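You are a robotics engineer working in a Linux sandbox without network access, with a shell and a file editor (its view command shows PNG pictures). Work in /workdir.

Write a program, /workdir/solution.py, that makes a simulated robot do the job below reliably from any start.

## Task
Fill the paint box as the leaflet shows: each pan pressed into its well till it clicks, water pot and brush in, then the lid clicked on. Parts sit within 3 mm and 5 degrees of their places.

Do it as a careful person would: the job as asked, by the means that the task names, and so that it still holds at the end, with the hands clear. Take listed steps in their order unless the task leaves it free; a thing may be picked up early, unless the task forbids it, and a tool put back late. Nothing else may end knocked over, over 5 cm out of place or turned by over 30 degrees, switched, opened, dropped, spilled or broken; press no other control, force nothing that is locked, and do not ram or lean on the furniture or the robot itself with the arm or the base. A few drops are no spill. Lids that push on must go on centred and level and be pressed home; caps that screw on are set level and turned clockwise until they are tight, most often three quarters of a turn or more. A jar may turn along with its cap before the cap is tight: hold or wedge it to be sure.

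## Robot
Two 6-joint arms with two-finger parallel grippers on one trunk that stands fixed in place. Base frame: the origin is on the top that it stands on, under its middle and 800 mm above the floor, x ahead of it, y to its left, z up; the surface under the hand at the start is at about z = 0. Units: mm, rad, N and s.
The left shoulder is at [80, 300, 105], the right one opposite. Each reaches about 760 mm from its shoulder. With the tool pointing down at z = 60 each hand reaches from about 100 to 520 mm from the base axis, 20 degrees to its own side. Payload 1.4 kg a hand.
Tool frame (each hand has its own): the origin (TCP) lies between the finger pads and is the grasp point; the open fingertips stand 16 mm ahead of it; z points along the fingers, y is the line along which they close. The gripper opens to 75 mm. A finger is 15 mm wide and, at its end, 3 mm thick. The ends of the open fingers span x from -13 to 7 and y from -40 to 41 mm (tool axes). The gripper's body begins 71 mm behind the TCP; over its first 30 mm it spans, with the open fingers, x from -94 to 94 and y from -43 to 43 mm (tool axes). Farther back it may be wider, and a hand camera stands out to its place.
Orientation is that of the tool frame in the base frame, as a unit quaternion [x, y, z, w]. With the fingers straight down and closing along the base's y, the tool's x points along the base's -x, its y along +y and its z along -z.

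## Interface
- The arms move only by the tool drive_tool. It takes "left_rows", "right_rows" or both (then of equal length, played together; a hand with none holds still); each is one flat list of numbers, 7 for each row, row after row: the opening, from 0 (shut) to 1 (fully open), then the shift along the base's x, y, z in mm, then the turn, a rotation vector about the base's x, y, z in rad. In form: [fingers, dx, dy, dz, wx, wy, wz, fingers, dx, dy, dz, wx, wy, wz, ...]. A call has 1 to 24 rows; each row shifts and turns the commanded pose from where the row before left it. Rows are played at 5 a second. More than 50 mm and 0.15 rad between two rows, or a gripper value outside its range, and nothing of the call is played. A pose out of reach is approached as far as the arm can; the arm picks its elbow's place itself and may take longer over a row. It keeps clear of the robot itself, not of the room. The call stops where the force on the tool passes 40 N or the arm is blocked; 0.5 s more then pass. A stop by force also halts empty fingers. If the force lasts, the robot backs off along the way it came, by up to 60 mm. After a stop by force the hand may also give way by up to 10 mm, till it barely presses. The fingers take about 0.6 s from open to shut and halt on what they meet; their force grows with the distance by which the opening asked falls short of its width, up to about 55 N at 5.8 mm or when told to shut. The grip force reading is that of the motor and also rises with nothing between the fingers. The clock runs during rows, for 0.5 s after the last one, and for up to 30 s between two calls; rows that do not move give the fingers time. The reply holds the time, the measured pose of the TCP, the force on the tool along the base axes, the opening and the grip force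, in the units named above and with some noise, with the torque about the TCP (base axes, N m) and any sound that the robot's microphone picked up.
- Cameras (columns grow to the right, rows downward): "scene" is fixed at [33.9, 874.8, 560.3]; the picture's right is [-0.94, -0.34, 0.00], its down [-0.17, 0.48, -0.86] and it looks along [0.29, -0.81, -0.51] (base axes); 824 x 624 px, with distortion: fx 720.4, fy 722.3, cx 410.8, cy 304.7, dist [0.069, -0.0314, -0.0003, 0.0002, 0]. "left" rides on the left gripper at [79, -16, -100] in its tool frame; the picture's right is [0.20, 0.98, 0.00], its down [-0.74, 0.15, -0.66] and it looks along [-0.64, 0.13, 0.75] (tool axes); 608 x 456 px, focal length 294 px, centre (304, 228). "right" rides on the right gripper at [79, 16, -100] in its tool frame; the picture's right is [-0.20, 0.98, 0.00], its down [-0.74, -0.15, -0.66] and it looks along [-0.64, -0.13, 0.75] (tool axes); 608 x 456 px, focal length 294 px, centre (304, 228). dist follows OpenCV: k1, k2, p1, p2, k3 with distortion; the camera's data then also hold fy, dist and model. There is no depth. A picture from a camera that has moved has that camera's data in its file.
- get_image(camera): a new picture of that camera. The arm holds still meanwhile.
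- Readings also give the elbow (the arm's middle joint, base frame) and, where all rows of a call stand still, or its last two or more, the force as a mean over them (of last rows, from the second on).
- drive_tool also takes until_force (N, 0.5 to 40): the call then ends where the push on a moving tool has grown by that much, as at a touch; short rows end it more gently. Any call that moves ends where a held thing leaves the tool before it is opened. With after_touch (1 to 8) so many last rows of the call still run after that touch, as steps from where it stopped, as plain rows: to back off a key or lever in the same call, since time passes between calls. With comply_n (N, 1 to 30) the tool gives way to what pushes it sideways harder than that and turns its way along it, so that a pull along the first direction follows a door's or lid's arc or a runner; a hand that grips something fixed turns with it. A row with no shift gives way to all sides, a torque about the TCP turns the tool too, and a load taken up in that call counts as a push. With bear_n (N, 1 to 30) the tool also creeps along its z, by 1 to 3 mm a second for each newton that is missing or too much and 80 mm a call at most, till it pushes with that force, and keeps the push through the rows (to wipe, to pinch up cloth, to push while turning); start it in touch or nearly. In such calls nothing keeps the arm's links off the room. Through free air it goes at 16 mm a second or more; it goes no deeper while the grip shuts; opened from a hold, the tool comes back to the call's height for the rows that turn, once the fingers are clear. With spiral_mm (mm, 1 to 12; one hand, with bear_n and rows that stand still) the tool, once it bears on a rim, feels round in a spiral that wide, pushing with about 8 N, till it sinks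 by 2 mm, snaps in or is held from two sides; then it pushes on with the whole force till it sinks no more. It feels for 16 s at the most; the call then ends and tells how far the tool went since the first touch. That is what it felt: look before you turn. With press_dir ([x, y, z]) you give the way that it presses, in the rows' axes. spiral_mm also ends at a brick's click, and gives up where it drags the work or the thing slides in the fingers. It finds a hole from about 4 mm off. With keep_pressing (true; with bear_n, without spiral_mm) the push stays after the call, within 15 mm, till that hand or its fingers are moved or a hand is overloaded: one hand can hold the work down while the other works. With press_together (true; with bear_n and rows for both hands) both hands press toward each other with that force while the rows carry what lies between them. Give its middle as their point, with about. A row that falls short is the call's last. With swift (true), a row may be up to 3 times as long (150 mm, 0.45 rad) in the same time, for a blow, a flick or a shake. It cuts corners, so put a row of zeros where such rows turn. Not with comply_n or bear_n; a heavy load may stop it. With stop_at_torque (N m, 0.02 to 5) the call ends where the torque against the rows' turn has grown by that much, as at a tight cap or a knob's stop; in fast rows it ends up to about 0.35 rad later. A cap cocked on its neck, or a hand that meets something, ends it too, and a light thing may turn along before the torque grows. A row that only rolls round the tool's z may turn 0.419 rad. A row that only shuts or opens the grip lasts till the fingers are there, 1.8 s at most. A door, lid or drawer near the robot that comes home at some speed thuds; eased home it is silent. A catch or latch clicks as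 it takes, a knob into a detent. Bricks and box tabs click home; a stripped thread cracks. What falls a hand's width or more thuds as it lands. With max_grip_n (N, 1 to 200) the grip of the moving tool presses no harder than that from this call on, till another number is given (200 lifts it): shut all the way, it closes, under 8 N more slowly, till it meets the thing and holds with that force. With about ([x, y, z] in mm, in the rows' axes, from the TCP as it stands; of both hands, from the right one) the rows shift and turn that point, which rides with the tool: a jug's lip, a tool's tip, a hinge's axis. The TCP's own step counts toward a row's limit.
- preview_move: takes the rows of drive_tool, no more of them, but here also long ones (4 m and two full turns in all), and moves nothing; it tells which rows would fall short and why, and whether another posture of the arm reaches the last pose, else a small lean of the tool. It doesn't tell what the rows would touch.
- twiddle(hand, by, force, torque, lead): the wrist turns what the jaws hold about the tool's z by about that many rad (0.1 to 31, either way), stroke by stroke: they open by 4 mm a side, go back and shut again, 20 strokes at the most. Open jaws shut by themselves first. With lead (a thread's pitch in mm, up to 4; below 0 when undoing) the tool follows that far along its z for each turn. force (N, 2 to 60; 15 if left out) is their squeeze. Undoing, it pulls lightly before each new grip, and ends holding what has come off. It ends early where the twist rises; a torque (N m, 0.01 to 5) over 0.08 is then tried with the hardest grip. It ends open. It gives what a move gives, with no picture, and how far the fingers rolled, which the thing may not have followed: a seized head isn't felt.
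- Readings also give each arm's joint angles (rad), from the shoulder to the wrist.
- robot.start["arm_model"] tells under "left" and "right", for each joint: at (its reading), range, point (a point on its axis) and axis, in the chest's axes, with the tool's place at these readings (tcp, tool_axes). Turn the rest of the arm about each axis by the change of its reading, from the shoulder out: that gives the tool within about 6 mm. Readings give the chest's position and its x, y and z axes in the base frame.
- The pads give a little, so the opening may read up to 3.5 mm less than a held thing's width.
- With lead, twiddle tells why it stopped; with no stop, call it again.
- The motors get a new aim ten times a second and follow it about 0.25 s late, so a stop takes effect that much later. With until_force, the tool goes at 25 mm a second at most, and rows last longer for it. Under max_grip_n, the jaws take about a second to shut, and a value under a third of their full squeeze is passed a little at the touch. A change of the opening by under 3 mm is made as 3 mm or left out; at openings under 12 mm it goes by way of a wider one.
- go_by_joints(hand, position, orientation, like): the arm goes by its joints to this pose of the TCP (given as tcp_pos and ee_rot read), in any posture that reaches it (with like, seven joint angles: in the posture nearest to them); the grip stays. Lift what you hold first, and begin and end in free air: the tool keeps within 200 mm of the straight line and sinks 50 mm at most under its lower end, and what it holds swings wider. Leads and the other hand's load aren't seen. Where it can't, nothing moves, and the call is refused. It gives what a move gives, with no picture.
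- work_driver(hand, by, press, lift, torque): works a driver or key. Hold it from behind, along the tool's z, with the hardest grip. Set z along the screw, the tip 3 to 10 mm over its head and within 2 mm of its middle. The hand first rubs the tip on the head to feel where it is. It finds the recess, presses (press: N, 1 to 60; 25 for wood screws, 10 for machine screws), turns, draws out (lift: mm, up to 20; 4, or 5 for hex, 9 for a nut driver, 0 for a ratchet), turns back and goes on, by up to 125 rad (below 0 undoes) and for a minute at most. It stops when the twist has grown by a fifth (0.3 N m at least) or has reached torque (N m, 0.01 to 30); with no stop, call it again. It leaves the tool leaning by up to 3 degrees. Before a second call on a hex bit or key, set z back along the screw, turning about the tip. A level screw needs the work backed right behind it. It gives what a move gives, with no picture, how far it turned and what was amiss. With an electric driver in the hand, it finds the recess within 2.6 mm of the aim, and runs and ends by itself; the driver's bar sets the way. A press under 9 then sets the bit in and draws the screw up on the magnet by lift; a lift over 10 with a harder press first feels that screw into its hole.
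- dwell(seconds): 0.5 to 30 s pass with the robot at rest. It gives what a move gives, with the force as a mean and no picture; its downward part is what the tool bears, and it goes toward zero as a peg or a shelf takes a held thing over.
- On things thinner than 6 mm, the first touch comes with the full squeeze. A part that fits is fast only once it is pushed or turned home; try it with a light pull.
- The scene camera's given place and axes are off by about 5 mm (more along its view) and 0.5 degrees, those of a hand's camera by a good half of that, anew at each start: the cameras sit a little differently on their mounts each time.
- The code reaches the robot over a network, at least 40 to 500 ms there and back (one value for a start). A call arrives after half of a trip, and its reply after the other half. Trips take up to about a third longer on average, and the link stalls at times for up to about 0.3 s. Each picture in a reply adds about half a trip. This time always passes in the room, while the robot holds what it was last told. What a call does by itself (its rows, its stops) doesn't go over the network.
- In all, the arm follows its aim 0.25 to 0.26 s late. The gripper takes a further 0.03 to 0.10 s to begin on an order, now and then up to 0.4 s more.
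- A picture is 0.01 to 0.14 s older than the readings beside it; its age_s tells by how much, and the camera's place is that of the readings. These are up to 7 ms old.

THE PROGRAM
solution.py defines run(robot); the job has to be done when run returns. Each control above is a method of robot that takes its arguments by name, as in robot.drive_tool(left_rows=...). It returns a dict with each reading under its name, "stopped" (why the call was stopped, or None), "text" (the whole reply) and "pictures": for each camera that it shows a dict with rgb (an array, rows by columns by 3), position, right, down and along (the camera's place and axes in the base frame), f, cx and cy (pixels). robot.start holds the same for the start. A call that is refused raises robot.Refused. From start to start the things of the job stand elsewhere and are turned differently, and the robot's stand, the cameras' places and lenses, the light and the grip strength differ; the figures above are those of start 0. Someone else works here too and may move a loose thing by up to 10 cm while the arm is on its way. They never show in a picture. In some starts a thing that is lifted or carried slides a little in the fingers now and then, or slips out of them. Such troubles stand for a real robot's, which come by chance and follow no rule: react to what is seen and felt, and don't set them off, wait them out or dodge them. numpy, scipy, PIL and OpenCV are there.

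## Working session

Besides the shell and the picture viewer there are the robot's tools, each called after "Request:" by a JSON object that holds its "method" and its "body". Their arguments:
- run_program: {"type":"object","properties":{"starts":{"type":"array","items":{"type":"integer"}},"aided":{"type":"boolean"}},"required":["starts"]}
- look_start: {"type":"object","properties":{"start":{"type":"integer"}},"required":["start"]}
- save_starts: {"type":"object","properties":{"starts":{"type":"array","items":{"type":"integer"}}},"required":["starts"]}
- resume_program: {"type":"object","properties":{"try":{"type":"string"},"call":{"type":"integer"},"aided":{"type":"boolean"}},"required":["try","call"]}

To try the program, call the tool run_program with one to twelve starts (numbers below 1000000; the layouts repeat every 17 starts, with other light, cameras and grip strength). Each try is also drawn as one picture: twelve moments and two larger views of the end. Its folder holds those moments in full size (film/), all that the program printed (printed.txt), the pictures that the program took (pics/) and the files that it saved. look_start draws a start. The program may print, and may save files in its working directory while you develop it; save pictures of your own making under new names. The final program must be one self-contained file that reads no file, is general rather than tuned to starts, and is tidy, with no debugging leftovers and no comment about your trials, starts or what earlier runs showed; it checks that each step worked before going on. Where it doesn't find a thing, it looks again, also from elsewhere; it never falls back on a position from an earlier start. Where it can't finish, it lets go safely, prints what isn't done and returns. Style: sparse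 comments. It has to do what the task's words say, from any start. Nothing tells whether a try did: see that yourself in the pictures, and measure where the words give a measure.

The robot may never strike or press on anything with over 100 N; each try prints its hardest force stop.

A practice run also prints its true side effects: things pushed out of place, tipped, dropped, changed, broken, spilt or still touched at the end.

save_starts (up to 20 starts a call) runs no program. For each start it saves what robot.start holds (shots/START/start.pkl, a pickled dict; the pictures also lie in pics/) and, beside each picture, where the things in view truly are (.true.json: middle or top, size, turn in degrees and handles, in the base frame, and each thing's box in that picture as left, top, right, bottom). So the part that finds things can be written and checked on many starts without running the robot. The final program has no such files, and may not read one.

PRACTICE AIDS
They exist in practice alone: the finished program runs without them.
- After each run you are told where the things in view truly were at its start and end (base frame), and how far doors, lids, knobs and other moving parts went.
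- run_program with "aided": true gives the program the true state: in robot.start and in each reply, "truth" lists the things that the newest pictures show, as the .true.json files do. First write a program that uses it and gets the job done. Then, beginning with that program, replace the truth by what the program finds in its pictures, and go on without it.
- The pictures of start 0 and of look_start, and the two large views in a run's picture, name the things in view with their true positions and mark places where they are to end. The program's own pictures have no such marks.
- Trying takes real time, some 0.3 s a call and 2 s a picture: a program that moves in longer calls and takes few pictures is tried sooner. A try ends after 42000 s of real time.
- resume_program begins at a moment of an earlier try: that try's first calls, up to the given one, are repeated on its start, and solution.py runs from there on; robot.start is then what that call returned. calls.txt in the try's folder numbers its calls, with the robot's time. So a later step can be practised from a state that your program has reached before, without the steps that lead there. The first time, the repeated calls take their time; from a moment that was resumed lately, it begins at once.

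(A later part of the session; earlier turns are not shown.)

```bash
cd /workdir && cat src/g_job.py; cat devhooks.py; cat tr2.sh
```

```text
FORCES = (8, 14, 20, 25, 29, 33)


class Planner:
    """Chooses the hand and the grasp, and a place to put a thing down between where no grasp serves both ends."""

    def __init__(self, bench, thing):
        self.bench, self.thing = bench, thing

    def rate(self, poses, spare, lift, box_top=0.0, tilt=38, wanted=None):
        """Costs of each arm and grasp for the thing at each pose, with the fingers that much wider than it."""
        thing = self.thing
        tools = np.asarray(poses)[:, None] @ thing.grasps
        costs = np.full((2,) + tools.shape[:2], np.inf)
        leaning = 180 - lean(tools)
        i, g = np.nonzero((leaning < tilt) & (True if wanted is None else wanted))
        if not len(i):
            return costs
        widths = np.round([thing.width(k) for k in range(len(thing.grasps))])[g]
        floor = np.minimum([thing.bottom(T) for T in poses], BOARD_TOP)[i]
        clear = np.zeros(len(i))
        for width in set(widths):
            for k in np.array_split(np.flatnonzero(widths == width), 1 + len(i) // 500):
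                X = apply_all(tools[i[k], g[k]], hand_points(width + spare))
                clear[k] = np.minimum(self.bench.room(X, thing, box_top), 2 + X[..., 2] - floor[k, None]).min(-1)
        i, g, clear = i[clear > 0.5], g[clear > 0.5], clear[clear > 0.5]
        for a, arm in enumerate(self.bench.arms if len(i) else ()):
            room = arm.solve(tools[i, g])[1]
            for other in (raised(tools[i, g], lift), drawn_back(tools[i, g], 0.8 * lift)):
                if (room > 0.025).any():
                    room[room > 0.025] = np.minimum(room[room > 0.025], arm.solve(other[room > 0.025])[1] + 0.02)
            reach = norm(tools[i, g, :2, 3] - arm.points[0, :2])
            cost = ((leaning[i, g] / 30) ** 2 + 2 * ramp(-clear, -9, 0) ** 2 + 1.5 * ramp(-room, -0.12, -0.02) ** 2
                    + 6 * ramp(reach, 400, 490))
            costs[a, i, g] = np.where(room > 0.025, cost, np.inf)
        return costs

    def seat_costs(self):
        thing = self.thing
        poses = self.bench.box @ thing.entering(0, *thing.steps[-1][:3]) @ thing.seats
        return self.rate(poses, 5, thing.depth + 0.5 * thing.lift, -7, 26) + (180 - lean(poses[:, None] @ thing.grasps)) / 25

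    def plan(self, T):
        """The arm, the grasp, and either a seat in the box or a pose in which to put the thing down."""
        thing = self.thing
        take = self.rate([T], self.bench.spare(T), thing.lift, tilt=50)[:, 0] + thing.failures
        seats = self.seat_costs()
        total = take[:, None] + seats + 8 * (lean(T) > 6)  # picked up askew, it sits in the fingers as one cannot quite tell
        if total.min() < 3.5:
            a, s, g = np.unravel_index(total.argmin(), total.shape)
            return self.bench.arms[a], g, thing.seats[s], None
        for attitudes in (thing.rests[:1], thing.rests):
            cost, a, g, release = self.detour(take, seats.min(1), attitudes)
            if cost + 2 < total.min():
                return self.bench.arms[a], g, None, release
            if total.min() < np.inf:
                a, s, g = np.unravel_index(total.argmin(), total.shape)
                return self.bench.arms[a], g, thing.seats[s], None
        raise Lost("no way to take it was found")

    def detour(self, take, seat, attitudes):
        """The best first step of a way to the seat that puts the thing down up to three times."""
        thing = self.thing
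        rests, releases, owner, extra = [], [], [], []
        for spot, yaw, R in itertools.product(self.bench.free_spots(thing), range(0, 360, 45), attitudes):
            upright = lean(R) < 1
            tips = (0,) if len(thing.rests) == 1 else (0, 16, -16, 30, -30) if upright else (0, 16, -16)
            for axis, tip in [(EX, 0)] + list(itertools.product((EX, EY), tips[1:])):
                T = flat(spot, yaw) @ turn(axis, tip) @ R
                releases.append(raised(T, BOARD_TOP - thing.bottom(T)))
                owner.append(len(rests))
                extra.append(abs(tip) / 12 + (not upright))
            T = flat(spot, yaw) @ R
            rests.append(raised(T, BOARD_TOP - thing.bottom(T)))
        if not rests:
            return np.inf, 0, 0, None
        rounds = 2 * (len(attitudes) > 1)
        retake = self.rate(rests, SPARE, thing.lift, wanted=None if rounds else np.isfinite(seat).any(0))
        leave = self.rate(releases, 10, 20, wanted=None if rounds else np.isfinite(take).any(0)) + np.array(extra)[:, None]
        value = (retake + seat[:, None]).min((0, 2))
        for _ in range(rounds):
            onward = (leave + value[owner, None]).min(1) + 3
            value = np.minimum(value, (retake + onward[:, None]).min((0, 2)))
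        total = take[:, None] + leave + value[owner, None]
        a, r, g = np.unravel_index(total.argmin(), total.shape)
        return total.min(), a, g, releases[r]


class Job:
    def __init__(self, robot):
        self.bench = Bench(robot)

    def fill(self):
        """Puts everything in, coming back to what would not go at first, and then the lid on."""
        *contents, lid = self.bench.things
        self.bench.explore()
        for _ in range(3):
            for thing in contents:
                self.stow(thing)
            self.review(contents)
            if all(thing.seated for thing in contents):
                self.stow(lid)
            if lid.seated:
                break

    def stow(self, thing):
        """Brings one thing to its place, starting afresh from a look at it whenever a step has not worked."""
        misses = 0
        for _ in range(10):
            if thing.seated or misses == 2:
                break
            try:
                self.advance(thing)
            except Trouble as trouble:
                print(f"{thing.name}: {trouble}")
                self.recover()
                misses += isinstance(trouble, Lost)

    def review(self, things):
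        """Looks whether these things are still in the box."""
        bench = self.bench
        arm = bench.nearest(bench.box[:3, 3])
        with contextlib.suppress(Trouble):
            view = bench.see(arm, bench.box[:3, 3], 90)
            box = bench.sight_box(view)
            if box is None:
                bench.find_box(arm)
            for thing in things:
                if thing.seated and (box is None or thing.painted(view, box @ thing.seat) < 0.3):
                    thing.seated = self.in_place(arm, thing)

    def advance(self, thing):
        bench = self.bench
        T = bench.find(thing)
        if norm(T[:3, 3] - (bench.box @ thing.seat)[:3, 3]) < 12:
            self.finish(bench.busy, thing)
            if thing.seated:
                return
        for _ in range(3):
            arm, g, seat, release = Planner(bench, thing).plan(T)
            thing.failures[bench.arms.index(arm), g] += 0.7
            before, T = T, self.approach(arm, thing, T, g)
            if (apart(before, T) < 12).all():
                break
        else:
            raise Trouble("it does not lie as it seemed to")
        self.pick(arm, thing, T, g)
        if seat is None:
            self.put_down(arm, release)
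        else:
            self.insert(arm, seat)
            self.finish(arm, thing)

    def approach(self, arm, thing, T, g):
        """Goes to just short of a grasp, and gives the thing's pose as seen from there."""
        arm.grip = (thing.width(g) + self.bench.spare(T)) / 75
        self.bench.travel(arm, drawn_back(T @ thing.grasps[g], 0.8 * thing.lift))
        view = arm.look()
        self.bench.notice(view, thing)
        same = thing.fit(view, T, Prior(T, (4, 4, 1.5), 0.3 + 2.5 * np.array([lean(T) > 2, lean(T) > 2, 1])), shaded=True)
        others = [s._replace(T=thing.like(s.T, T)) for s in thing.leads
                  if s.eye is view.eye and s.mark > 0.6 and s.edges > 1.2 * same.edges]
        best = max(others + [same], key=lambda s: s.edges)
        if best.mark < 0.4 or thing.painted(view, best.T) < 0.25:
            raise Trouble("it is not where it was")
        thing.leads = [best]
        return best.T

    def pick(self, arm, thing, T, g):
        grasp = thing.grasps[g]
        arm.place(drawn_back(T @ grasp, 16), 10, 2.5, 2)
        arm.place(T @ grasp, 6)
        hold = inv(arm.tool) @ T
        arm.fingers(0, thing.squeeze)
        arm.load, arm.touched, arm.origin = thing, thing, T
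        arm.width, arm.slack, thing.clicked = thing.width(g), 0.4 if lean(T) < 2 else 2.0, False
        arm.hold = arm.grasped = pose((hold[0, 3], 0, hold[2, 3]), grasp[:3, :3].T)
        self.check_grip(arm)
        arm.rise(thing.lift)
        self.check_grip(arm)
        thing.leads = []

    def check_grip(self, arm):
        if not -5 < arm.gap - arm.width < 2.5:
            raise Trouble("the fingers do not hold it as they should")

    def view_load(self, arm):
        """Measures how the thing sits in the fingers, where it may have slid. Gives the picture."""
        self.check_grip(arm)
        thing, view, tool = arm.load, arm.look(), arm.tool

        def fit(hold, shift=(1.5, 0.6, 1.2), pitch=arm.slack, sunk=thing.faint):
            T = tool @ hold
            return thing.fit(view, T, Prior(T, shift, (0.7, pitch, 1.5), tool[:3, :3]), sunk, True)

        def credit(s):
            return s.edges / (1 + apart(s.T, tool @ arm.grasped)[1] / 16)

        best = fit(arm.grasped)
        slides = itertools.product((-5, -2.5, 0, 2.5, 5), (0, 4, 8), thing.gives) if best.mark < 0.75 else ()
        slid = max((fit(pose((x, 0, 12 + z)) @ turn(EY, pitch) @ pose((0, 0, -12)) @ arm.grasped, (3, 0.6, 2.5), 0.4 + 0.2 * abs(pitch))
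                    for x, z, pitch in slides), key=credit, default=best)
        if credit(slid) > 1.25 * credit(best) and slid.mark > best.mark + 0.12:
            best, arm.grasped = slid, inv(tool) @ slid.T
        if best.mark < 0.2:
            raise Trouble("it cannot be made out in the fingers")
        best = fit(arm.grasped, sunk=-np.inf)
        arm.hold = inv(tool) @ best.T
        for part in thing.parts:
            view.hide(apply(best.T, part.hull), 4)
        return view

    def let_go(self, arm, spare=12):
        thing, T = arm.load, arm.tool @ arm.hold
        arm.load = None
        arm.fingers(arm.width + spare)
        thing.leads = [Sighting(T, 0.5, 0.0, T[:3, 3])]
        arm.move(drawn_back(arm.tool, 14), 7, 0)
        arm.rise(thing.lift)

    def put_down(self, arm, release):
        bench, thing = self.bench, arm.load
        bench.travel(arm, raised(release @ inv(arm.hold), 20))
        bench.notice(self.view_load(arm))
        if bench.room(apply(release, thing.shell())).min() < 3:
            raise Trouble("its new place is taken")
        arm.move(raised(release, 0.5) @ inv(arm.hold), 5)
        self.let_go(arm)

    def insert(self, arm, seat):
        """Puts the load into its place; where that has not worked, lifts it and tries again."""
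        thing, tried = arm.load, []
        while not self.enter(arm, seat, tried):
            if len(tried) == 3:
                raise Trouble("it does not go in")
            arm.rise(thing.depth + 14)
        if thing.clicks:
            arm.press((arm.tool @ arm.hold)[:3, 3], FORCES[:3])
        self.let_go(arm, 5)

    def enter(self, arm, seat, tried):
        """Sets one corner in with a margin, draws it against the walls and lowers the rest. Tells whether it sank."""
        bench, thing = self.bench, arm.load
        box, entries, steps = bench.box, thing.entries(), np.array(thing.steps, float)

        def on_way(k, *step):
            return box @ thing.entering(k, *step) @ seat @ inv(arm.hold)

        def merit(k):
            poses = np.array([on_way(k, steps[0, 0], height, 1) for height in (steps[1, 1], thing.lift)])
            room = bench.room(apply_all(poses, hand_points(arm.gap)), box_top=-3).min()
            return min(arm.solve(poses)[1].min() * 100, 8) + min(room, 6) - 1.5 * tried.count(k) + bench.random.uniform(0, 0.5)

        k = max(range(len(entries)), key=merit)
        tried.append(k)
        for _ in range(3):
            bench.travel(arm, on_way(k, steps[0, 0], thing.lift, 1))
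            before, box = box, bench.sight_box(self.view_load(arm))
            box = bench.find_box(arm) if box is None else box
            if apart(box, before)[0] < 10:
                break
        arm.place(on_way(k, steps[0, 0], thing.depth + 6, 1), 8, 1.5, 2)
        before, box = box, bench.sight_box(self.view_load(arm))
        if box is None or apart(box, before)[0] > 8:
            raise Trouble("the box is not where it was")
        arm.place(on_way(k, *steps[0, :3]), 2)
        rows = np.vstack([np.linspace(a, b, int(b[5]) + 1)[1:] for a, b in zip(steps, steps[1:])])
        corner, way, _ = entries[k]
        way = (box @ thing.seat)[:3, :3] @ unit(way)
        swings = turns(EZ, thing.stir * (-1) ** (np.arange(len(rows)) // 2))[:, :3, :3] @ way
        arm.glide([on_way(k, *row[:3]) for row in rows], swings * rows[:, 3:4] - EZ * rows[:, 4:5],
                  apply(box @ thing.seat, corner * np.c_[rows[:, [2, 2]], np.ones(len(rows))]))
        bench.calibration.loosen()
        self.check_grip(arm)
        miss = offset(on_way(k, *steps[-1, :3]), arm.tool)
        return thing.clicked or miss[2] < (3.2 if thing.clicks else 4.5) and norm(miss[:2]) < 8

    def misfit(self, thing, view):
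        """The shift and turn by which a thing seems to be off its place in the box, or None where it is not seen there."""
        box = self.bench.sight_box(view, also=thing)
        if box is None:
            return None
        seat = box @ thing.seat
        guesses = [seat] + [seat @ L for L in leanings(6, 4) * (len(thing.gives) > 3)]
        s = max((thing.fit(view, T, Prior(T, *thing.play, seat[:3, :3]), thing.depth - thing.half[2] + 0.5, True)
                 for T in guesses), key=lambda s: s.edges * (1.1 if lean(s.T) < 3 else 1))
        if s.mark < 0.35 or thing.painted(view, s.T) < 0.3:
            return None
        return offset(np.eye(4), inv(seat) @ thing.like(s.T, seat))

    def in_place(self, arm, thing):
        """Looks at a thing's place from up to three sides; after a click, one rough look is enough."""
        found = []
        for twist in (-40, 40, 0):
            point = apply(self.bench.box @ thing.seat, thing.aim)
            miss = self.misfit(thing, self.bench.see(arm, point, thing.distance, twist))
            found += [] if miss is None else [miss]
            if len(found) > (not thing.clicked):
                miss = np.median(found, 0)
                if (np.r_[abs(miss[:3]), np.degrees(norm(miss[3:]))] / thing.allowed).max() < 1 + thing.clicked:
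                    return True
        return False

    def finish(self, arm, thing):
        """Checks that a thing is in its place, and presses it home with the fingertips if it has not clicked."""
        asides = [-4, 4, 0]
        while self.in_place(arm, thing):
            if thing.clicked or not thing.clicks:
                thing.seated, thing.leads = True, []
            if thing.seated or not asides:
                break
            self.push_home(arm, thing, asides.pop())

    def push_home(self, arm, thing, aside):
        """Presses on a thing's top with the nearly shut fingers, so far along it from its middle."""
        bench = self.bench
        top = bench.box @ thing.seat @ pose((0, aside, thing.hull[:, 2].max()))
        options = products(turns(EZ, range(0, 360, 90)), turns(EY, (-28, -20, -15, 0, 8, 16))) @ DOWN
        tips = apply_all(options, FINGER[[0, 2]])
        options[:, :3, 3] = -tips[np.arange(len(tips)), tips[..., 2].argmin(1)]
        cost = ((180 - lean(options)) / 30) ** 2 + abs(options[:, 1, 1])
        options = top @ options
        goal = options[np.argmin(cost + 9 * ramp(-arm.solve(raised(options, 20))[1], -0.06, 0.02))]
        arm.grip, arm.touched = 0.1, thing
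        bench.travel(arm, raised(goal, 20))
        arm.place(raised(goal, 5))
        arm.move(goal, 3)
        arm.press(top[:3, 3], FORCES)
        arm.rise(25)
        bench.calibration.loosen()

    def recover(self):
        """Frees the hand at work and puts down what it holds."""
        bench, arm = self.bench, self.bench.busy
        if arm is None:
            return
        below = np.r_[arm.tool[:2, 3], BOX_TOP]
        with contextlib.suppress(Trouble):
            arm.rise(20)
        arm.sync()
        if arm.load and arm.gap < 4:
            arm.load.leads, arm.load.dropped = [Sighting(pose(below), 0.45, 0.0, below)], True
            arm.load = None
        if arm.load:
            self.set_aside(arm)

    def set_aside(self, arm):
        bench, thing = self.bench, arm.load
        T = arm.tool @ arm.hold
        releases = [flat(spot, yaw) @ R for spot in bench.free_spots(thing, 12) for yaw in range(0, 360, 30)
                    for R in (np.eye(4), pose(R=T[:3, :3]))]
        options = raised(np.array([raised(R, BOARD_TOP - thing.bottom(R)) for R in releases] + [arm.origin]), 1) @ inv(arm.hold)
        good = np.minimum(arm.solve(raised(options, 20))[1] / 0.04, bench.clearance(arm, raised(options, 12)) / 8)
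        goal = options[np.argmax(np.minimum(good, 1) - ramp(180 - lean(options), 30, 50))]
        with contextlib.suppress(Trouble):
            bench.travel(arm, raised(goal, 20))
            arm.move(goal, 5)
        with contextlib.suppress(Trouble):
            self.let_go(arm)


def run(robot):
    job = Job(robot)
    bench = job.bench
    try:
        job.fill()
    except Trouble as trouble:
        print(trouble)
        job.recover()
    with contextlib.suppress(Trouble):
        if bench.busy:
            bench.busy.grip = 1.0
            bench.park(bench.busy)
    left = [thing.name for thing in bench.things if not thing.seated]
    print("Not done: " + ", ".join(left) if left else "The paint box is filled and shut.")

import time as _time,traceback as _tb
np.set_printoptions(precision=1,suppress=True,linewidth=200)
_out=open('trace.txt','w');_R=[None];_t0=_time.process_time();_true={}
def _p(*a):
    print(f'[{_R[0]._n} {_R[0].time:.0f}s]',*a,file=_out,flush=True)
def _T(T):return 'None' if T is None else f'{T[:3,3]} h{heading(T):.0f} l{lean(T):.0f}'
def _d(A,B):return offset(A,B)*[1,1,1,57.3,57.3,57.3]
def _tr(thing):
    k={'water pot':'little','brush':'short','lid':'paint box lid'}.get(thing.name,thing.name.split()[0]);t=[t for n,t in _R[0].truth.items() if n.startswith(k)]
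    return f"true {t[0]['centre']} h{t[0]['yaw']} l{t[0]['tilt']}" if t else ''
def _hook(cls,name,after=None,before=None):
    f=getattr(cls,name)
    def g(self,*a,**k):
        b=before(self,*a,**k) if before else None
        try:r=f(self,*a,**k)
        except Trouble as e:
            _p('  !!',name,e);raise
        if after:after(self,r,b,*a,**k)
        return r
    setattr(cls,name,g)
_hook(Bench,'explore',lambda s,r,b:[_p('box',_T(s.box),'board',_T(s.board),[(a.bias*1000,a.mount[:3,3]-a.read_mount[:3,3],a.white*100) for a in s.arms])]+[_p(' ',t.name,_T(s.where(t)),[round(x.mark,2) for x in t.leads],_tr(t)) for t in s.things])
_hook(Bench,'find',lambda s,r,b,t:_p('FOUND',t.name,_T(r),round(t.leads[0].mark,2),_tr(t)))
_hook(Bench,'notice',lambda s,r,b,v,w=None:w and _p('  notice',[(_T(x.T),round(x.mark,2),round(x.edges)) for x in w.leads if x.eye is v.eye]))
_hook(Bench,'survey',lambda s,r,b,a,j=0:_p('survey',a.side))
_hook(Bench,'sight_box',lambda s,r,b,*a,**k:_p('   box',None if r is None else _d(b,r),_fb[0]),lambda s,*a,**k:s.box)
_fb=[0];_fit_box=fit_box
def fit_box(*a,**k):
    r=_fit_box(*a,**k);_fb[0]=(r[1],round(float(r[2]),2));return r
_hook(Planner,'plan',lambda s,r,b,T:_p('plan',r[0].side,'g',r[1],'w',round(s.thing.width(r[1])),'pitch',round(180-lean(s.thing.grasps[r[1]])),'picklean',round(180-lean(T@s.thing.grasps[r[1]])),'seat' if r[2] is not None else 'put '+_T(r[3]),f'{_time.process_time()-b:.1f}s'),lambda *a:_time.process_time())
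_hook(Job,'pick',lambda s,r,b,a,t,T,g:_p(' picked gap',a.gap,'hold-nominal',_d(inv(t.grasps[g]),a.hold)))
_hook(Job,'view_load',lambda s,r,b,a:_p('  hold',_d(b,a.hold),round(a.load.fit(a.view(r.picture,r.q,r.gap),a.tool@a.hold,Prior(a.tool@a.hold,.1,.1),shaded=True).mark,2),_T(a.tool@a.hold),_tr(a.load)),lambda s,a:a.hold)
_hook(Arm,'press',lambda s,r,b,*a:_p('  press',s.touched.clicked,round(s.force),_tr(s.load) if s.load else ''))
_hook(Job,'let_go',lambda s,r,b,a,*x:_p(' let go',_tr(b)),lambda s,a,*x:[_p('  at',_d(s.bench.box@a.load.seat,a.load.like(a.tool@a.hold,s.bench.box@a.load.seat)),_tr(a.load)),a.load][1])
_hook(Job,'misfit',lambda s,r,b,t,v:_p('  misfit',r if r is None else r*[1,1,1,57.3,57.3,57.3],_tr(t)))
_hook(Job,'finish',lambda s,r,b,a,t:_p('FINISH',t.name,t.seated,'clicked',t.clicked,f'cpu {_time.process_time()-_t0:.0f}'))
_hook(Job,'enter',lambda s,r,b,a,seat,t:_p('  entered',r,t,_d(s.bench.box@a.load.seat,a.load.like(a.tool@a.hold,s.bench.box@a.load.seat)),_tr(a.load)))
_hook(Bench,'find_box',lambda s,r,b,a:_p('  refound box',_T(r)))
for _n in('review','insert','put_down','push_home','recover','set_aside'):_hook(Job,_n,None,lambda s,*a,_n=_n:_p(' >',_n))
CUT=200
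class _Cut(BaseException):pass
class _Log:
    def __init__(s,r,dump=True):
        import pickle;s._pk=pickle
        s._r=r;s.start=r.start;s.Refused=r.Refused;s._n=0;s.time=0;s.truth={t['name']:t for t in r.start.get('truth') or []}
        s._f=open('log.pkl','wb') if dump else None;s._dump('start',{},r.start)
    def _dump(s,*e):
        if s._f:s._pk.dump(e,s._f);s._f.flush()
    def __getattr__(s,name):
        fn=getattr(s._r,name)
        def call(**k):
            if name=='get_image':
                s._pics=s.__dict__.get('_pics',0)+1
                if s._pics>CUT:raise _Cut
            r=fn(**k);s._n+=1;s._dump(name,k,r);s.time=r.get('time',s.time)
            s.truth.update({t['name']:t for t in r.get('truth') or []})
            h=[l for l in r['text'].split('\n') if 'heard' in l]
            if h or r.get('stopped'):_p('   *',h,r.get('stopped'),[r.get(x+'_force') for x in('left','right')])
            return r
        return call
_run=run
def run(robot,dump=True):
    _R[0]=_Log(robot,dump)
    try:_run(_R[0])
    except _Cut:_p('CUT OFF');print('cut off')
    except Exception:_p(_tb.format_exc());raise
    _p('end cpu',round(_time.process_time()-_t0),'pics',_R[0].__dict__.get('_pics'))
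#!/bin/bash
# tr2.sh RUN_START : only the unusual
for r in "$@"; do echo "== $r"; grep -e "!!" -e "entered False" -e "> recover" -e "> set_aside" -e "pop" -e "thud" -e "FINISH.*False clicked" -e "refound" -e "survey" -e "misfit None" -e "end cpu" -e CUT -e Error /workdir/runs/$r/trace.txt | tail -n +3 | cut -c1-150; done
```

Request:
{"method": "run_program", "body": {"starts": [100,138,144,145,110,115,108,109,124,152], "aided": true}}

```text
start 100: the program ran to its end; ended at 971 s after 470 calls; force stops 0; side effects: none; picture: runs/024_start100/film.png
truly, at the start (base frame, mm): little water pot middle [291.0, 188.0, 23.0], turned 74.0 degrees; short mop brush middle [410.0, -50.0, 23.0], turned 63.0 degrees; yellow paint pan middle [365.0, 311.0, 8.0], turned 22.0 degrees; orange paint pan middle [191.0, 125.0, 8.0], turned 180.0 degrees; red paint pan middle [371.0, 236.0, 17.0], turned -179.0 degrees; pink paint pan middle [407.0, 174.0, 17.0], turned 180.0 degrees; purple paint pan middle [295.0, 245.0, 17.0], turned -107.0 degrees; blue paint pan middle [472.0, 146.0, 14.0], turned 87.0 degrees; green paint pan middle [475.0, 266.0, 11.0], turned 40.0 degrees; brown paint pan middle [420.0, 103.0, 17.0], turned -90.0 degrees; paint box lid middle [371.0, -327.0, 37.0], turned -31.0 degrees; paint dish middle [550.0, -250.0, 11.0], turned 90.0 degrees; paint dish middle [560.0, -345.0, 11.0], turned 90.0 degrees; paint dish middle [550.0, -440.0, 11.0], turned 90.0 degrees; dish of linseed oil middle [540.0, -130.0, 11.0], turned 90.0 degrees; paint box leaflet middle [617.0, 149.0, 133.0], turned -88.0 degrees
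truly, at the end (base frame, mm): little water pot middle [299.0, -124.0, 36.0], turned -164.0 degrees; short mop brush middle [237.0, -49.0, 29.0], turned -180.0 degrees; yellow paint pan middle [318.0, 31.0, 30.0], turned -90.0 degrees; orange paint pan middle [318.0, -7.0, 30.0], turned 90.0 degrees; red paint pan middle [318.0, -45.0, 30.0], turned 91.0 degrees; purple paint pan middle [269.0, 31.0, 30.0], turned 91.0 degrees; paint box lid middle [285.0, -49.0, 50.0], turned 90.0 degrees; blunt pencil middle [364.0, -590.0, 3.0], turned 95.0 degrees; blunt pencil middle [392.0, -600.0, 3.0], turned 91.0 degrees; hair dryer switch middle [518.0, 512.0, 51.0], turned to -12.0 degrees (shut -12.0, open 12.0); rinsing jar middle [270.0, -670.0, 50.0], turned 90.0 degrees; blunt pencil middle [420.0, -610.0, 3.0], turned 87.0 degrees; paint dish middle [550.0, -440.0, 11.0], turned 90.0 degrees; hair dryer middle [533.0, 468.0, 36.0], turned -90.0 degrees; sharpener button middle [548.0, -590.0, 119.0], slid to -0.0 (shut 0.0, open 4.0); paint dish middle [560.0, -345.0, 11.0], turned 90.0 degrees
truly, parts that move: hair dryer switch turns from -12 (shut) to 12 (open) degrees: -12 at the start, -12 to -12 on the way, -12 at the end; sharpener button slides from 0 (shut) to 4 (open) mm: -0 at the start, -0 to -0 on the way, -0 at the end
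green pan: the fingers do not hold it as they should
The paint box is filled and shut.

start 138: the program ran to its end; ended at 1047 s after 498 calls; force stops 0; side effects: none; picture: runs/024_start138/film.png
truly, at the start (base frame, mm): little water pot middle [238.0, 165.0, 23.0], turned 74.0 degrees; yellow paint pan middle [319.0, 262.0, 17.0], turned -32.0 degrees; orange paint pan middle [213.0, 285.0, 17.0], turned -25.0 degrees; red paint pan middle [331.0, 198.0, 17.0], turned 28.0 degrees; pink paint pan middle [417.0, 355.0, 8.0], turned 91.0 degrees; purple paint pan middle [224.0, 227.0, 17.0], turned 82.0 degrees; blue paint pan middle [294.0, 373.0, 8.0], turned -53.0 degrees; green paint pan middle [365.0, 287.0, 17.0], turned 2.0 degrees; brown paint pan middle [422.0, 242.0, 15.0], turned 84.0 degrees; paint box lid middle [276.0, -283.0, 37.0], turned 166.0 degrees; paint dish middle [510.0, -295.0, 11.0], turned 90.0 degrees; paint dish middle [500.0, -200.0, 11.0], turned 90.0 degrees; paint dish middle [500.0, -390.0, 11.0], turned 90.0 degrees; paint box leaflet middle [566.0, 198.0, 133.0], turned -88.0 degrees; gesso tub middle [610.0, -360.0, 30.0], turned -90.0 degrees; varnish tub middle [615.0, -240.0, 30.0], turned -90.0 degrees
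truly, at the end (base frame, mm): little water pot middle [250.0, -75.0, 36.0], turned 134.0 degrees; short mop brush middle [188.0, 1.0, 29.0], turned 0.0 degrees; red paint pan middle [269.0, 4.0, 30.0], turned -90.0 degrees; pink paint pan middle [269.0, -34.0, 30.0], turned -89.0 degrees; brown paint pan middle [220.0, -34.0, 30.0], turned 91.0 degrees; paint box lid middle [236.0, 0.0, 50.0], turned -90.0 degrees; blunt pencil middle [314.0, -540.0, 3.0], turned 95.0 degrees; blunt pencil middle [342.0, -550.0, 3.0], turned 91.0 degrees; blunt pencil middle [370.0, -560.0, 3.0], turned 87.0 degrees; sharpener button middle [498.0, -540.0, 119.0], slid to -0.0 (shut 0.0, open 4.0); rinsing jar middle [220.0, -620.0, 50.0], turned 90.0 degrees; paint dish middle [500.0, -390.0, 11.0], turned 90.0 degrees; hair dryer switch middle [468.0, 562.0, 51.0], turned to -12.0 degrees (shut -12.0, open 12.0); pencil sharpener middle [530.0, -540.0, 58.0], turned -90.0 degrees; shavings tray middle [516.0, -540.0, 22.0], slid to 0.0 (shut 0.0, open 55.0); paint dish middle [510.0, -295.0, 11.0], turned 90.0 degrees
truly, parts that move: hair dryer switch turns from -12 (shut) to 12 (open) degrees: -12 at the start, -12 to -12 on the way, -12 at the end; sharpener button slides from 0 (shut) to 4 (open) mm: -0 at the start, -0 to -0 on the way, -0 at the end; shavings tray slides from 0 (shut) to 55 (open) mm: 0 at the start, 0 to 0 on the way, 0 at the end
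The paint box is filled and shut.

start 144: the program ran to its end; ended at 1124 s after 554 calls; force stops 0; side effects: none; picture: runs/024_start144/film.png
truly, at the start (base frame, mm): little water pot middle [222.0, 41.0, 23.0], turned -40.0 degrees; short mop brush middle [410.0, -150.0, 23.0], turned 56.0 degrees; yellow paint pan middle [480.0, 99.0, 8.0], turned 0.0 degrees; orange paint pan middle [198.0, 123.0, 15.0], turned -113.0 degrees; red paint pan middle [333.0, 230.0, 8.0], turned 84.0 degrees; pink paint pan middle [339.0, 143.0, 17.0], turned -21.0 degrees; purple paint pan middle [291.0, 141.0, 17.0], turned 85.0 degrees; blue paint pan middle [422.0, 198.0, 8.0], turned -134.0 degrees; green paint pan middle [406.0, 131.0, 17.0], turned -89.0 degrees; brown paint pan middle [394.0, 80.0, 17.0], turned 52.0 degrees; paint box lid middle [324.0, -400.0, 37.0], turned 171.0 degrees; dish of linseed oil middle [540.0, -230.0, 11.0], turned 90.0 degrees; paint box board middle [335.0, -150.0, 11.0], turned -90.0 degrees; paint dish middle [550.0, -350.0, 11.0], turned 90.0 degrees; hair dryer middle [533.0, 368.0, 36.0], turned -90.0 degrees; porcelain paint box middle [285.0, -150.0, 19.0], turned -90.0 degrees
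truly, at the end (base frame, mm): little water pot middle [297.0, -225.0, 36.0], turned 168.0 degrees; short mop brush middle [238.0, -149.0, 28.0], turned -4.0 degrees; yellow paint pan middle [318.0, -70.0, 30.0], turned -91.0 degrees; orange paint pan middle [318.0, -108.0, 30.0], turned -90.0 degrees; red paint pan middle [318.0, -146.0, 30.0], turned 90.0 degrees; pink paint pan middle [317.0, -184.0, 30.0], turned -90.0 degrees; purple paint pan middle [269.0, -70.0, 30.0], turned 90.0 degrees; blue paint pan middle [269.0, -108.0, 30.0], turned -89.0 degrees; green paint pan middle [269.0, -146.0, 30.0], turned -90.0 degrees; brown paint pan middle [268.0, -184.0, 30.0], turned 90.0 degrees; paint box lid middle [285.0, -150.0, 50.0], turned 90.0 degrees; porcelain paint box middle [285.0, -150.0, 19.0], turned -90.0 degrees; paint box board middle [335.0, -150.0, 11.0], turned -90.0 degrees; hair dryer middle [533.0, 368.0, 36.0], turned -90.0 degrees; paint dish middle [550.0, -350.0, 11.0], turned 90.0 degrees; paint dish middle [560.0, -445.0, 11.0], turned 90.0 degrees
truly, parts that move: hair dryer switch turns from -12 (shut) to 12 (open) degrees: -12 at the start, -12 to -12 on the way, -12 at the end; staple gun lever turns from 0 (shut) to 22 (open) degrees: -0 at the start, -0 to -0 on the way, -0 at the end
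The paint box is filled and shut.

start 145: the program ran to its end; ended at 1154 s after 567 calls; force stops 0; side effects: none; picture: runs/024_start145/film.png
truly, at the start (base frame, mm): little water pot middle [220.0, 103.0, 23.0], turned -90.0 degrees; short mop brush middle [360.0, -50.0, 23.0], turned 56.0 degrees; yellow paint pan middle [310.0, 149.0, 17.0], turned -103.0 degrees; orange paint pan middle [134.0, 253.0, 11.0], turned -14.0 degrees; red paint pan middle [309.0, 307.0, 8.0], turned 142.0 degrees; pink paint pan middle [273.0, 202.0, 17.0], turned 47.0 degrees; purple paint pan middle [146.0, 88.0, 14.0], turned 76.0 degrees; blue paint pan middle [426.0, 145.0, 12.0], turned -6.0 degrees; green paint pan middle [424.0, 201.0, 14.0], turned 94.0 degrees; brown paint pan middle [376.0, 329.0, 8.0], turned 9.0 degrees; paint box lid middle [281.0, -242.0, 37.0], turned 174.0 degrees; paint dish middle [500.0, -250.0, 11.0], turned 90.0 degrees; paint dish middle [510.0, -345.0, 11.0], turned 90.0 degrees; paint dish middle [500.0, -440.0, 11.0], turned 90.0 degrees; paint box leaflet middle [569.0, 150.0, 133.0], turned -94.0 degrees; dish of linseed oil middle [490.0, -130.0, 11.0], turned 90.0 degrees
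truly, at the end (base frame, mm): little water pot middle [249.0, -125.0, 36.0], turned 60.0 degrees; short mop brush middle [188.0, -49.0, 28.0], turned -4.0 degrees; yellow paint pan middle [268.0, 30.0, 30.0], turned 90.0 degrees; orange paint pan middle [268.0, -8.0, 30.0], turned 90.0 degrees; red paint pan middle [268.0, -46.0, 30.0], turned 90.0 degrees; purple paint pan middle [219.0, 30.0, 30.0], turned -90.0 degrees; blue paint pan middle [219.0, -8.0, 30.0], turned -89.0 degrees; green paint pan middle [219.0, -46.0, 30.0], turned -90.0 degrees; brown paint pan middle [219.0, -84.0, 30.0], turned -89.0 degrees; paint box lid middle [235.0, -50.0, 50.0], turned -90.0 degrees; blunt pencil middle [314.0, -590.0, 3.0], turned 95.0 degrees; hair dryer switch middle [468.0, 512.0, 51.0], turned to -12.0 degrees (shut -12.0, open 12.0); blunt pencil middle [342.0, -600.0, 3.0], turned 91.0 degrees; blunt pencil middle [370.0, -610.0, 3.0], turned 87.0 degrees; rinsing jar middle [220.0, -670.0, 50.0], turned 90.0 degrees; hair dryer middle [483.0, 468.0, 36.0], turned -90.0 degrees
truly, parts that move: hair dryer switch turns from -12 (shut) to 12 (open) degrees: -12 at the start, -12 to -12 on the way, -12 at the end; sharpener button slides from 0 (shut) to 4 (open) mm: -0 at the start, -0 to -0 on the way, -0 at the end; shavings tray slides from 0 (shut) to 55 (open) mm: 0 at the start, 0 to 0 on the way, 0 at the end; staple gun lever turns from 0 (shut) to 22 (open) degrees: -0 at the start, -0 to -0 on the way, -0 at the end
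orange pan: no way to take it was found
orange pan: the left hand was stopped: out of reach
orange pan: the left hand was stopped: out of reach
The paint box is filled and shut.

start 110: the program ran to its end; ended at 1131 s after 543 calls; force stops 0; side effects: none; picture: runs/024_start110/film.png
truly, at the start (base frame, mm): little water pot middle [222.0, 41.0, 23.0], turned -40.0 degrees; short mop brush middle [410.0, -150.0, 23.0], turned 56.0 degrees; yellow paint pan middle [480.0, 99.0, 8.0], turned 0.0 degrees; orange paint pan middle [198.0, 123.0, 15.0], turned -113.0 degrees; red paint pan middle [333.0, 230.0, 8.0], turned 84.0 degrees; pink paint pan middle [339.0, 143.0, 17.0], turned -21.0 degrees; purple paint pan middle [291.0, 141.0, 17.0], turned 85.0 degrees; blue paint pan middle [422.0, 198.0, 8.0], turned -134.0 degrees; green paint pan middle [406.0, 131.0, 17.0], turned -89.0 degrees; brown paint pan middle [394.0, 80.0, 17.0], turned 52.0 degrees; paint box lid middle [324.0, -400.0, 37.0], turned 171.0 degrees; dish of linseed oil middle [540.0, -230.0, 11.0], turned 90.0 degrees; paint box board middle [335.0, -150.0, 11.0], turned -90.0 degrees; paint dish middle [550.0, -350.0, 11.0], turned 90.0 degrees; hair dryer middle [533.0, 368.0, 36.0], turned -90.0 degrees; porcelain paint box middle [285.0, -150.0, 19.0], turned -90.0 degrees
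truly, at the end (base frame, mm): little water pot middle [298.0, -224.0, 36.0], turned 169.0 degrees; short mop brush middle [238.0, -148.0, 28.0], turned -4.0 degrees; yellow paint pan middle [318.0, -69.0, 30.0], turned -90.0 degrees; orange paint pan middle [318.0, -107.0, 30.0], turned -90.0 degrees; red paint pan middle [318.0, -145.0, 30.0], turned 91.0 degrees; pink paint pan middle [318.0, -183.0, 30.0], turned -90.0 degrees; purple paint pan middle [269.0, -69.0, 30.0], turned 90.0 degrees; blue paint pan middle [269.0, -107.0, 30.0], turned -89.0 degrees; green paint pan middle [269.0, -145.0, 30.0], turned -91.0 degrees; brown paint pan middle [269.0, -183.0, 30.0], turned 91.0 degrees; paint box lid middle [285.0, -149.0, 50.0], turned 90.0 degrees; hair dryer switch middle [518.0, 412.0, 51.0], turned to -12.0 degrees (shut -12.0, open 12.0); staple gun lever middle [275.0, 677.0, 137.0], turned to -0.0 degrees (shut 0.0, open 22.0); staple gun middle [290.0, 680.0, 53.0], turned -170.0 degrees; porcelain paint box middle [285.0, -149.0, 19.0], turned -90.0 degrees; hair dryer middle [533.0, 368.0, 36.0], turned -90.0 degrees
truly, parts that move: hair dryer switch turns from -12 (shut) to 12 (open) degrees: -12 at the start, -12 to -12 on the way, -12 at the end; staple gun lever turns from 0 (shut) to 22 (open) degrees: -0 at the start, -0 to -0 on the way, -0 at the end
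The paint box is filled and shut.

start 115: the program ran to its end; ended at 966 s after 473 calls; force stops 0; side effects: none; picture: runs/024_start115/film.png
truly, at the start (base frame, mm): little water pot middle [236.0, 138.0, 23.0], turned 89.0 degrees; short mop brush middle [360.0, 0.0, 23.0], turned 54.0 degrees; yellow paint pan middle [283.0, 312.0, 13.0], turned -165.0 degrees; orange paint pan middle [165.0, 293.0, 17.0], turned -54.0 degrees; red paint pan middle [342.0, 216.0, 17.0], turned -11.0 degrees; pink paint pan middle [293.0, 194.0, 17.0], turned -44.0 degrees; purple paint pan middle [181.0, 209.0, 17.0], turned 135.0 degrees; blue paint pan middle [295.0, 137.0, 17.0], turned -6.0 degrees; green paint pan middle [440.0, 276.0, 11.0], turned 156.0 degrees; brown paint pan middle [351.0, 279.0, 17.0], turned 82.0 degrees; paint box lid middle [263.0, -281.0, 37.0], turned 65.0 degrees; paint dish middle [510.0, -295.0, 11.0], turned 90.0 degrees; paint dish middle [500.0, -200.0, 11.0], turned 90.0 degrees; paint dish middle [500.0, -390.0, 11.0], turned 90.0 degrees; paint box leaflet middle [555.0, 190.0, 133.0], turned -90.0 degrees; gesso tub middle [610.0, -360.0, 30.0], turned -90.0 degrees
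truly, at the end (base frame, mm): little water pot middle [247.0, -75.0, 36.0], turned -85.0 degrees; short mop brush middle [187.0, 0.0, 28.0], turned -3.0 degrees; yellow paint pan middle [267.0, 80.0, 30.0], turned -89.0 degrees; orange paint pan middle [267.0, 42.0, 30.0], turned 90.0 degrees; red paint pan middle [267.0, 4.0, 30.0], turned -90.0 degrees; pink paint pan middle [267.0, -34.0, 30.0], turned -89.0 degrees; purple paint pan middle [218.0, 80.0, 30.0], turned -90.0 degrees; blue paint pan middle [218.0, 42.0, 30.0], turned -90.0 degrees; green paint pan middle [218.0, 4.0, 30.0], turned 89.0 degrees; brown paint pan middle [218.0, -34.0, 30.0], turned -90.0 degrees; paint box lid middle [234.0, 0.0, 50.0], turned 90.0 degrees; blunt pencil middle [314.0, -540.0, 3.0], turned 95.0 degrees; blunt pencil middle [342.0, -550.0, 3.0], turned 91.0 degrees; blunt pencil middle [370.0, -560.0, 3.0], turned 87.0 degrees; rinsing jar middle [220.0, -620.0, 50.0], turned 90.0 degrees; sharpener button middle [498.0, -540.0, 119.0], slid to -0.0 (shut 0.0, open 4.0)
truly, parts that move: hair dryer switch turns from -12 (shut) to 12 (open) degrees: -12 at the start, -12 to -12 on the way, -12 at the end; sharpener button slides from 0 (shut) to 4 (open) mm: -0 at the start, -0 to -0 on the way, -0 at the end; shavings tray slides from 0 (shut) to 55 (open) mm: 0 at the start, 0 to 0 on the way, 0 at the end
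orange pan: the left hand was stopped: out of reach
orange pan: the left hand was stopped: out of reach
orange pan: the left hand was stopped: out of reach
The paint box is filled and shut.

start 108: the program ran to its end; ended at 980 s after 444 calls; force stops 0; side effects: none; picture: runs/024_start108/film.png
truly, at the start (base frame, mm): little water pot middle [296.0, 206.0, 23.0], turned 177.0 degrees; short mop brush middle [410.0, 50.0, 23.0], turned 55.0 degrees; yellow paint pan middle [456.0, 447.0, 8.0], turned -172.0 degrees; orange paint pan middle [284.0, 357.0, 15.0], turned -34.0 degrees; red paint pan middle [475.0, 262.0, 14.0], turned 29.0 degrees; pink paint pan middle [333.0, 454.0, 8.0], turned -75.0 degrees; purple paint pan middle [231.0, 235.0, 17.0], turned -88.0 degrees; blue paint pan middle [361.0, 365.0, 12.0], turned 180.0 degrees; green paint pan middle [345.0, 259.0, 17.0], turned -90.0 degrees; brown paint pan middle [417.0, 374.0, 8.0], turned -84.0 degrees; paint box lid middle [301.0, -229.0, 36.0], turned -158.0 degrees; paint dish middle [550.0, -340.0, 11.0], turned 90.0 degrees; paint dish middle [560.0, -245.0, 11.0], turned 90.0 degrees; paint box leaflet middle [610.0, 249.0, 133.0], turned -88.0 degrees; blunt pencil middle [364.0, -490.0, 3.0], turned 95.0 degrees; paint dish middle [550.0, -150.0, 11.0], turned 90.0 degrees
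truly, at the end (base frame, mm): little water pot middle [298.0, -24.0, 36.0], turned 31.0 degrees; short mop brush middle [237.0, 51.0, 28.0], turned -4.0 degrees; yellow paint pan middle [317.0, 131.0, 30.0], turned 90.0 degrees; orange paint pan middle [317.0, 93.0, 30.0], turned 91.0 degrees; red paint pan middle [317.0, 55.0, 30.0], turned 90.0 degrees; pink paint pan middle [317.0, 17.0, 30.0], turned 90.0 degrees; purple paint pan middle [268.0, 131.0, 30.0], turned 91.0 degrees; blue paint pan middle [268.0, 93.0, 30.0], turned -89.0 degrees; green paint pan middle [268.0, 55.0, 30.0], turned 89.0 degrees; brown paint pan middle [268.0, 17.0, 30.0], turned 90.0 degrees; paint box lid middle [284.0, 51.0, 50.0], turned -90.0 degrees; rinsing jar middle [270.0, -570.0, 50.0], turned 90.0 degrees; blunt pencil middle [364.0, -490.0, 3.0], turned 95.0 degrees; blunt pencil middle [392.0, -500.0, 3.0], turned 91.0 degrees; blunt pencil middle [420.0, -510.0, 3.0], turned 87.0 degrees; sharpener button middle [548.0, -490.0, 119.0], slid to -0.0 (shut 0.0, open 4.0)
truly, parts that move: hair dryer switch turns from -12 (shut) to 12 (open) degrees: -12 at the start, -12 to -12 on the way, -12 at the end; shavings tray slides from 0 (shut) to 55 (open) mm: 0 at the start, 0 to 0 on the way, 0 at the end; sharpener button slides from 0 (shut) to 4 (open) mm: -0 at the start, -0 to -0 on the way, -0 at the end
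The paint box is filled and shut.

start 109: the program ran to its end; ended at 855 s after 394 calls; force stops 0; side effects: none; picture: runs/024_start109/film.png
truly, at the start (base frame, mm): little water pot middle [219.0, 105.0, 23.0], turned 89.0 degrees; short mop brush middle [410.0, -50.0, 23.0], turned 59.0 degrees; yellow paint pan middle [471.0, 265.0, 8.0], turned -120.0 degrees; orange paint pan middle [274.0, 112.0, 17.0], turned 140.0 degrees; red paint pan middle [386.0, 159.0, 17.0], turned -114.0 degrees; pink paint pan middle [326.0, 104.0, 17.0], turned 36.0 degrees; purple paint pan middle [209.0, 207.0, 17.0], turned 33.0 degrees; blue paint pan middle [374.0, 214.0, 17.0], turned 1.0 degrees; green paint pan middle [348.0, 317.0, 8.0], turned -29.0 degrees; brown paint pan middle [420.0, 103.0, 17.0], turned -90.0 degrees; paint box lid middle [369.0, -307.0, 37.0], turned -28.0 degrees; paint dish middle [550.0, -250.0, 11.0], turned 90.0 degrees; paint dish middle [560.0, -345.0, 11.0], turned 90.0 degrees; paint dish middle [550.0, -440.0, 11.0], turned 90.0 degrees; dish of linseed oil middle [540.0, -130.0, 11.0], turned 90.0 degrees; paint box leaflet middle [608.0, 150.0, 133.0], turned -89.0 degrees
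truly, at the end (base frame, mm): little water pot middle [299.0, -125.0, 36.0], turned -123.0 degrees; short mop brush middle [239.0, -48.0, 28.0], turned -4.0 degrees; yellow paint pan middle [319.0, 31.0, 30.0], turned 89.0 degrees; orange paint pan middle [319.0, -7.0, 30.0], turned 91.0 degrees; red paint pan middle [319.0, -45.0, 30.0], turned -90.0 degrees; pink paint pan middle [319.0, -83.0, 30.0], turned -90.0 degrees; purple paint pan middle [270.0, 31.0, 30.0], turned -89.0 degrees; blue paint pan middle [270.0, -7.0, 30.0], turned -91.0 degrees; green paint pan middle [270.0, -45.0, 30.0], turned -89.0 degrees; paint box lid middle [286.0, -49.0, 50.0], turned 90.0 degrees; blunt pencil middle [364.0, -590.0, 3.0], turned 95.0 degrees; blunt pencil middle [392.0, -600.0, 3.0], turned 91.0 degrees; rinsing jar middle [270.0, -670.0, 50.0], turned 90.0 degrees; hair dryer switch middle [518.0, 512.0, 51.0], turned to -12.0 degrees (shut -12.0, open 12.0); blunt pencil middle [420.0, -610.0, 3.0], turned 87.0 degrees; paint dish middle [550.0, -440.0, 11.0], turned 90.0 degrees
truly, parts that move: hair dryer switch turns from -12 (shut) to 12 (open) degrees: -12 at the start, -12 to -12 on the way, -12 at the end; sharpener button slides from 0 (shut) to 4 (open) mm: -0 at the start, -0 to -0 on the way, -0 at the end; staple gun lever turns from 0 (shut) to 22 (open) degrees: -0 at the start, -0 to -0 on the way, -0 at the end
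The paint box is filled and shut.

start 124: the program ran to its end; ended at 1161 s after 558 calls; force stops 0; side effects: none; picture: runs/024_start124/film.png
truly, at the start (base frame, mm): little water pot middle [290.0, 53.0, 23.0], turned -115.0 degrees; short mop brush middle [410.0, -150.0, 23.0], turned 58.0 degrees; yellow paint pan middle [468.0, 235.0, 8.0], turned -176.0 degrees; orange paint pan middle [262.0, -12.0, 17.0], turned 61.0 degrees; red paint pan middle [395.0, 129.0, 17.0], turned 55.0 degrees; pink paint pan middle [345.0, 3.0, 17.0], turned -90.0 degrees; purple paint pan middle [223.0, 96.0, 17.0], turned 6.0 degrees; blue paint pan middle [402.0, 214.0, 8.0], turned -173.0 degrees; green paint pan middle [353.0, 237.0, 8.0], turned -105.0 degrees; brown paint pan middle [473.0, 131.0, 14.0], turned 91.0 degrees; paint box lid middle [363.0, -349.0, 37.0], turned -170.0 degrees; dish of linseed oil middle [540.0, -230.0, 11.0], turned 90.0 degrees; paint box board middle [335.0, -150.0, 11.0], turned -90.0 degrees; paint dish middle [550.0, -350.0, 11.0], turned 90.0 degrees; hair dryer middle [533.0, 368.0, 36.0], turned -90.0 degrees; porcelain paint box middle [285.0, -150.0, 19.0], turned -90.0 degrees
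truly, at the end (base frame, mm): little water pot middle [298.0, -224.0, 36.0], turned 92.0 degrees; short mop brush middle [238.0, -149.0, 29.0], turned -180.0 degrees; yellow paint pan middle [318.0, -69.0, 30.0], turned -90.0 degrees; red paint pan middle [318.0, -145.0, 30.0], turned 91.0 degrees; pink paint pan middle [318.0, -183.0, 30.0], turned -91.0 degrees; purple paint pan middle [269.0, -69.0, 30.0], turned 90.0 degrees; blue paint pan middle [269.0, -107.0, 30.0], turned -90.0 degrees; green paint pan middle [269.0, -145.0, 30.0], turned -90.0 degrees; brown paint pan middle [269.0, -183.0, 30.0], turned -90.0 degrees; paint box lid middle [285.0, -149.0, 50.0], turned 90.0 degrees; hair dryer switch middle [518.0, 412.0, 51.0], turned to -12.0 degrees (shut -12.0, open 12.0); staple gun lever middle [275.0, 677.0, 137.0], turned to -0.0 degrees (shut 0.0, open 22.0); staple gun middle [290.0, 680.0, 53.0], turned -170.0 degrees; hair dryer middle [533.0, 368.0, 36.0], turned -90.0 degrees; porcelain paint box middle [285.0, -149.0, 19.0], turned -90.0 degrees; paint dish middle [550.0, -350.0, 11.0], turned 90.0 degrees
truly, parts that move: hair dryer switch turns from -12 (shut) to 12 (open) degrees: -12 at the start, -12 to -12 on the way, -12 at the end; staple gun lever turns from 0 (shut) to 22 (open) degrees: -0 at the start, -0 to -0 on the way, -0 at the end; sharpener button slides from 0 (shut) to 4 (open) mm: -0 at the start, -0 to -0 on the way, -0 at the end
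yellow pan: it is not where it was
The paint box is filled and shut.

start 152: the program ran to its end; ended at 833 s after 401 calls; force stops 0; side effects: none; picture: runs/024_start152/film.png
truly, at the start (base frame, mm): little water pot middle [460.0, -149.0, 23.0], turned -122.0 degrees; short mop brush middle [410.0, -50.0, 23.0], turned 55.0 degrees; yellow paint pan middle [474.0, 320.0, 8.0], turned 95.0 degrees; orange paint pan middle [233.0, 241.0, 17.0], turned -50.0 degrees; red paint pan middle [324.0, 177.0, 17.0], turned 47.0 degrees; pink paint pan middle [370.0, 304.0, 8.0], turned 149.0 degrees; purple paint pan middle [218.0, 183.0, 17.0], turned -102.0 degrees; blue paint pan middle [373.0, 245.0, 17.0], turned -83.0 degrees; green paint pan middle [360.0, 116.0, 17.0], turned -104.0 degrees; brown paint pan middle [432.0, 266.0, 13.0], turned 148.0 degrees; paint box lid middle [303.0, -349.0, 37.0], turned 67.0 degrees; paint dish middle [550.0, -250.0, 11.0], turned 90.0 degrees; paint dish middle [560.0, -345.0, 11.0], turned 90.0 degrees; paint dish middle [550.0, -440.0, 11.0], turned 90.0 degrees; dish of linseed oil middle [540.0, -130.0, 11.0], turned 90.0 degrees; paint box leaflet middle [605.0, 140.0, 133.0], turned -90.0 degrees
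truly, at the end (base frame, mm): little water pot middle [298.0, -125.0, 36.0], turned 13.0 degrees; short mop brush middle [238.0, -49.0, 28.0], turned -4.0 degrees; yellow paint pan middle [318.0, 31.0, 30.0], turned 90.0 degrees; orange paint pan middle [318.0, -7.0, 30.0], turned -90.0 degrees; red paint pan middle [318.0, -45.0, 30.0], turned -90.0 degrees; pink paint pan middle [318.0, -83.0, 30.0], turned 90.0 degrees; purple paint pan middle [269.0, 31.0, 30.0], turned 90.0 degrees; blue paint pan middle [269.0, -7.0, 30.0], turned 90.0 degrees; green paint pan middle [269.0, -45.0, 30.0], turned 90.0 degrees; brown paint pan middle [269.0, -83.0, 30.0], turned -90.0 degrees; paint box lid middle [285.0, -49.0, 50.0], turned 90.0 degrees; blunt pencil middle [364.0, -590.0, 3.0], turned 95.0 degrees; blunt pencil middle [392.0, -600.0, 3.0], turned 91.0 degrees; rinsing jar middle [270.0, -670.0, 50.0], turned 90.0 degrees; hair dryer switch middle [518.0, 512.0, 51.0], turned to -12.0 degrees (shut -12.0, open 12.0); blunt pencil middle [420.0, -610.0, 3.0], turned 87.0 degrees
truly, parts that move: hair dryer switch turns from -12 (shut) to 12 (open) degrees: -12 at the start, -12 to -12 on the way, -12 at the end; sharpener button slides from 0 (shut) to 4 (open) mm: -0 at the start, -0 to -0 on the way, -0 at the end; staple gun lever turns from 0 (shut) to 22 (open) degrees: -0 at the start, -0 to -0 on the way, -0 at the end
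The paint box is filled and shut.
```

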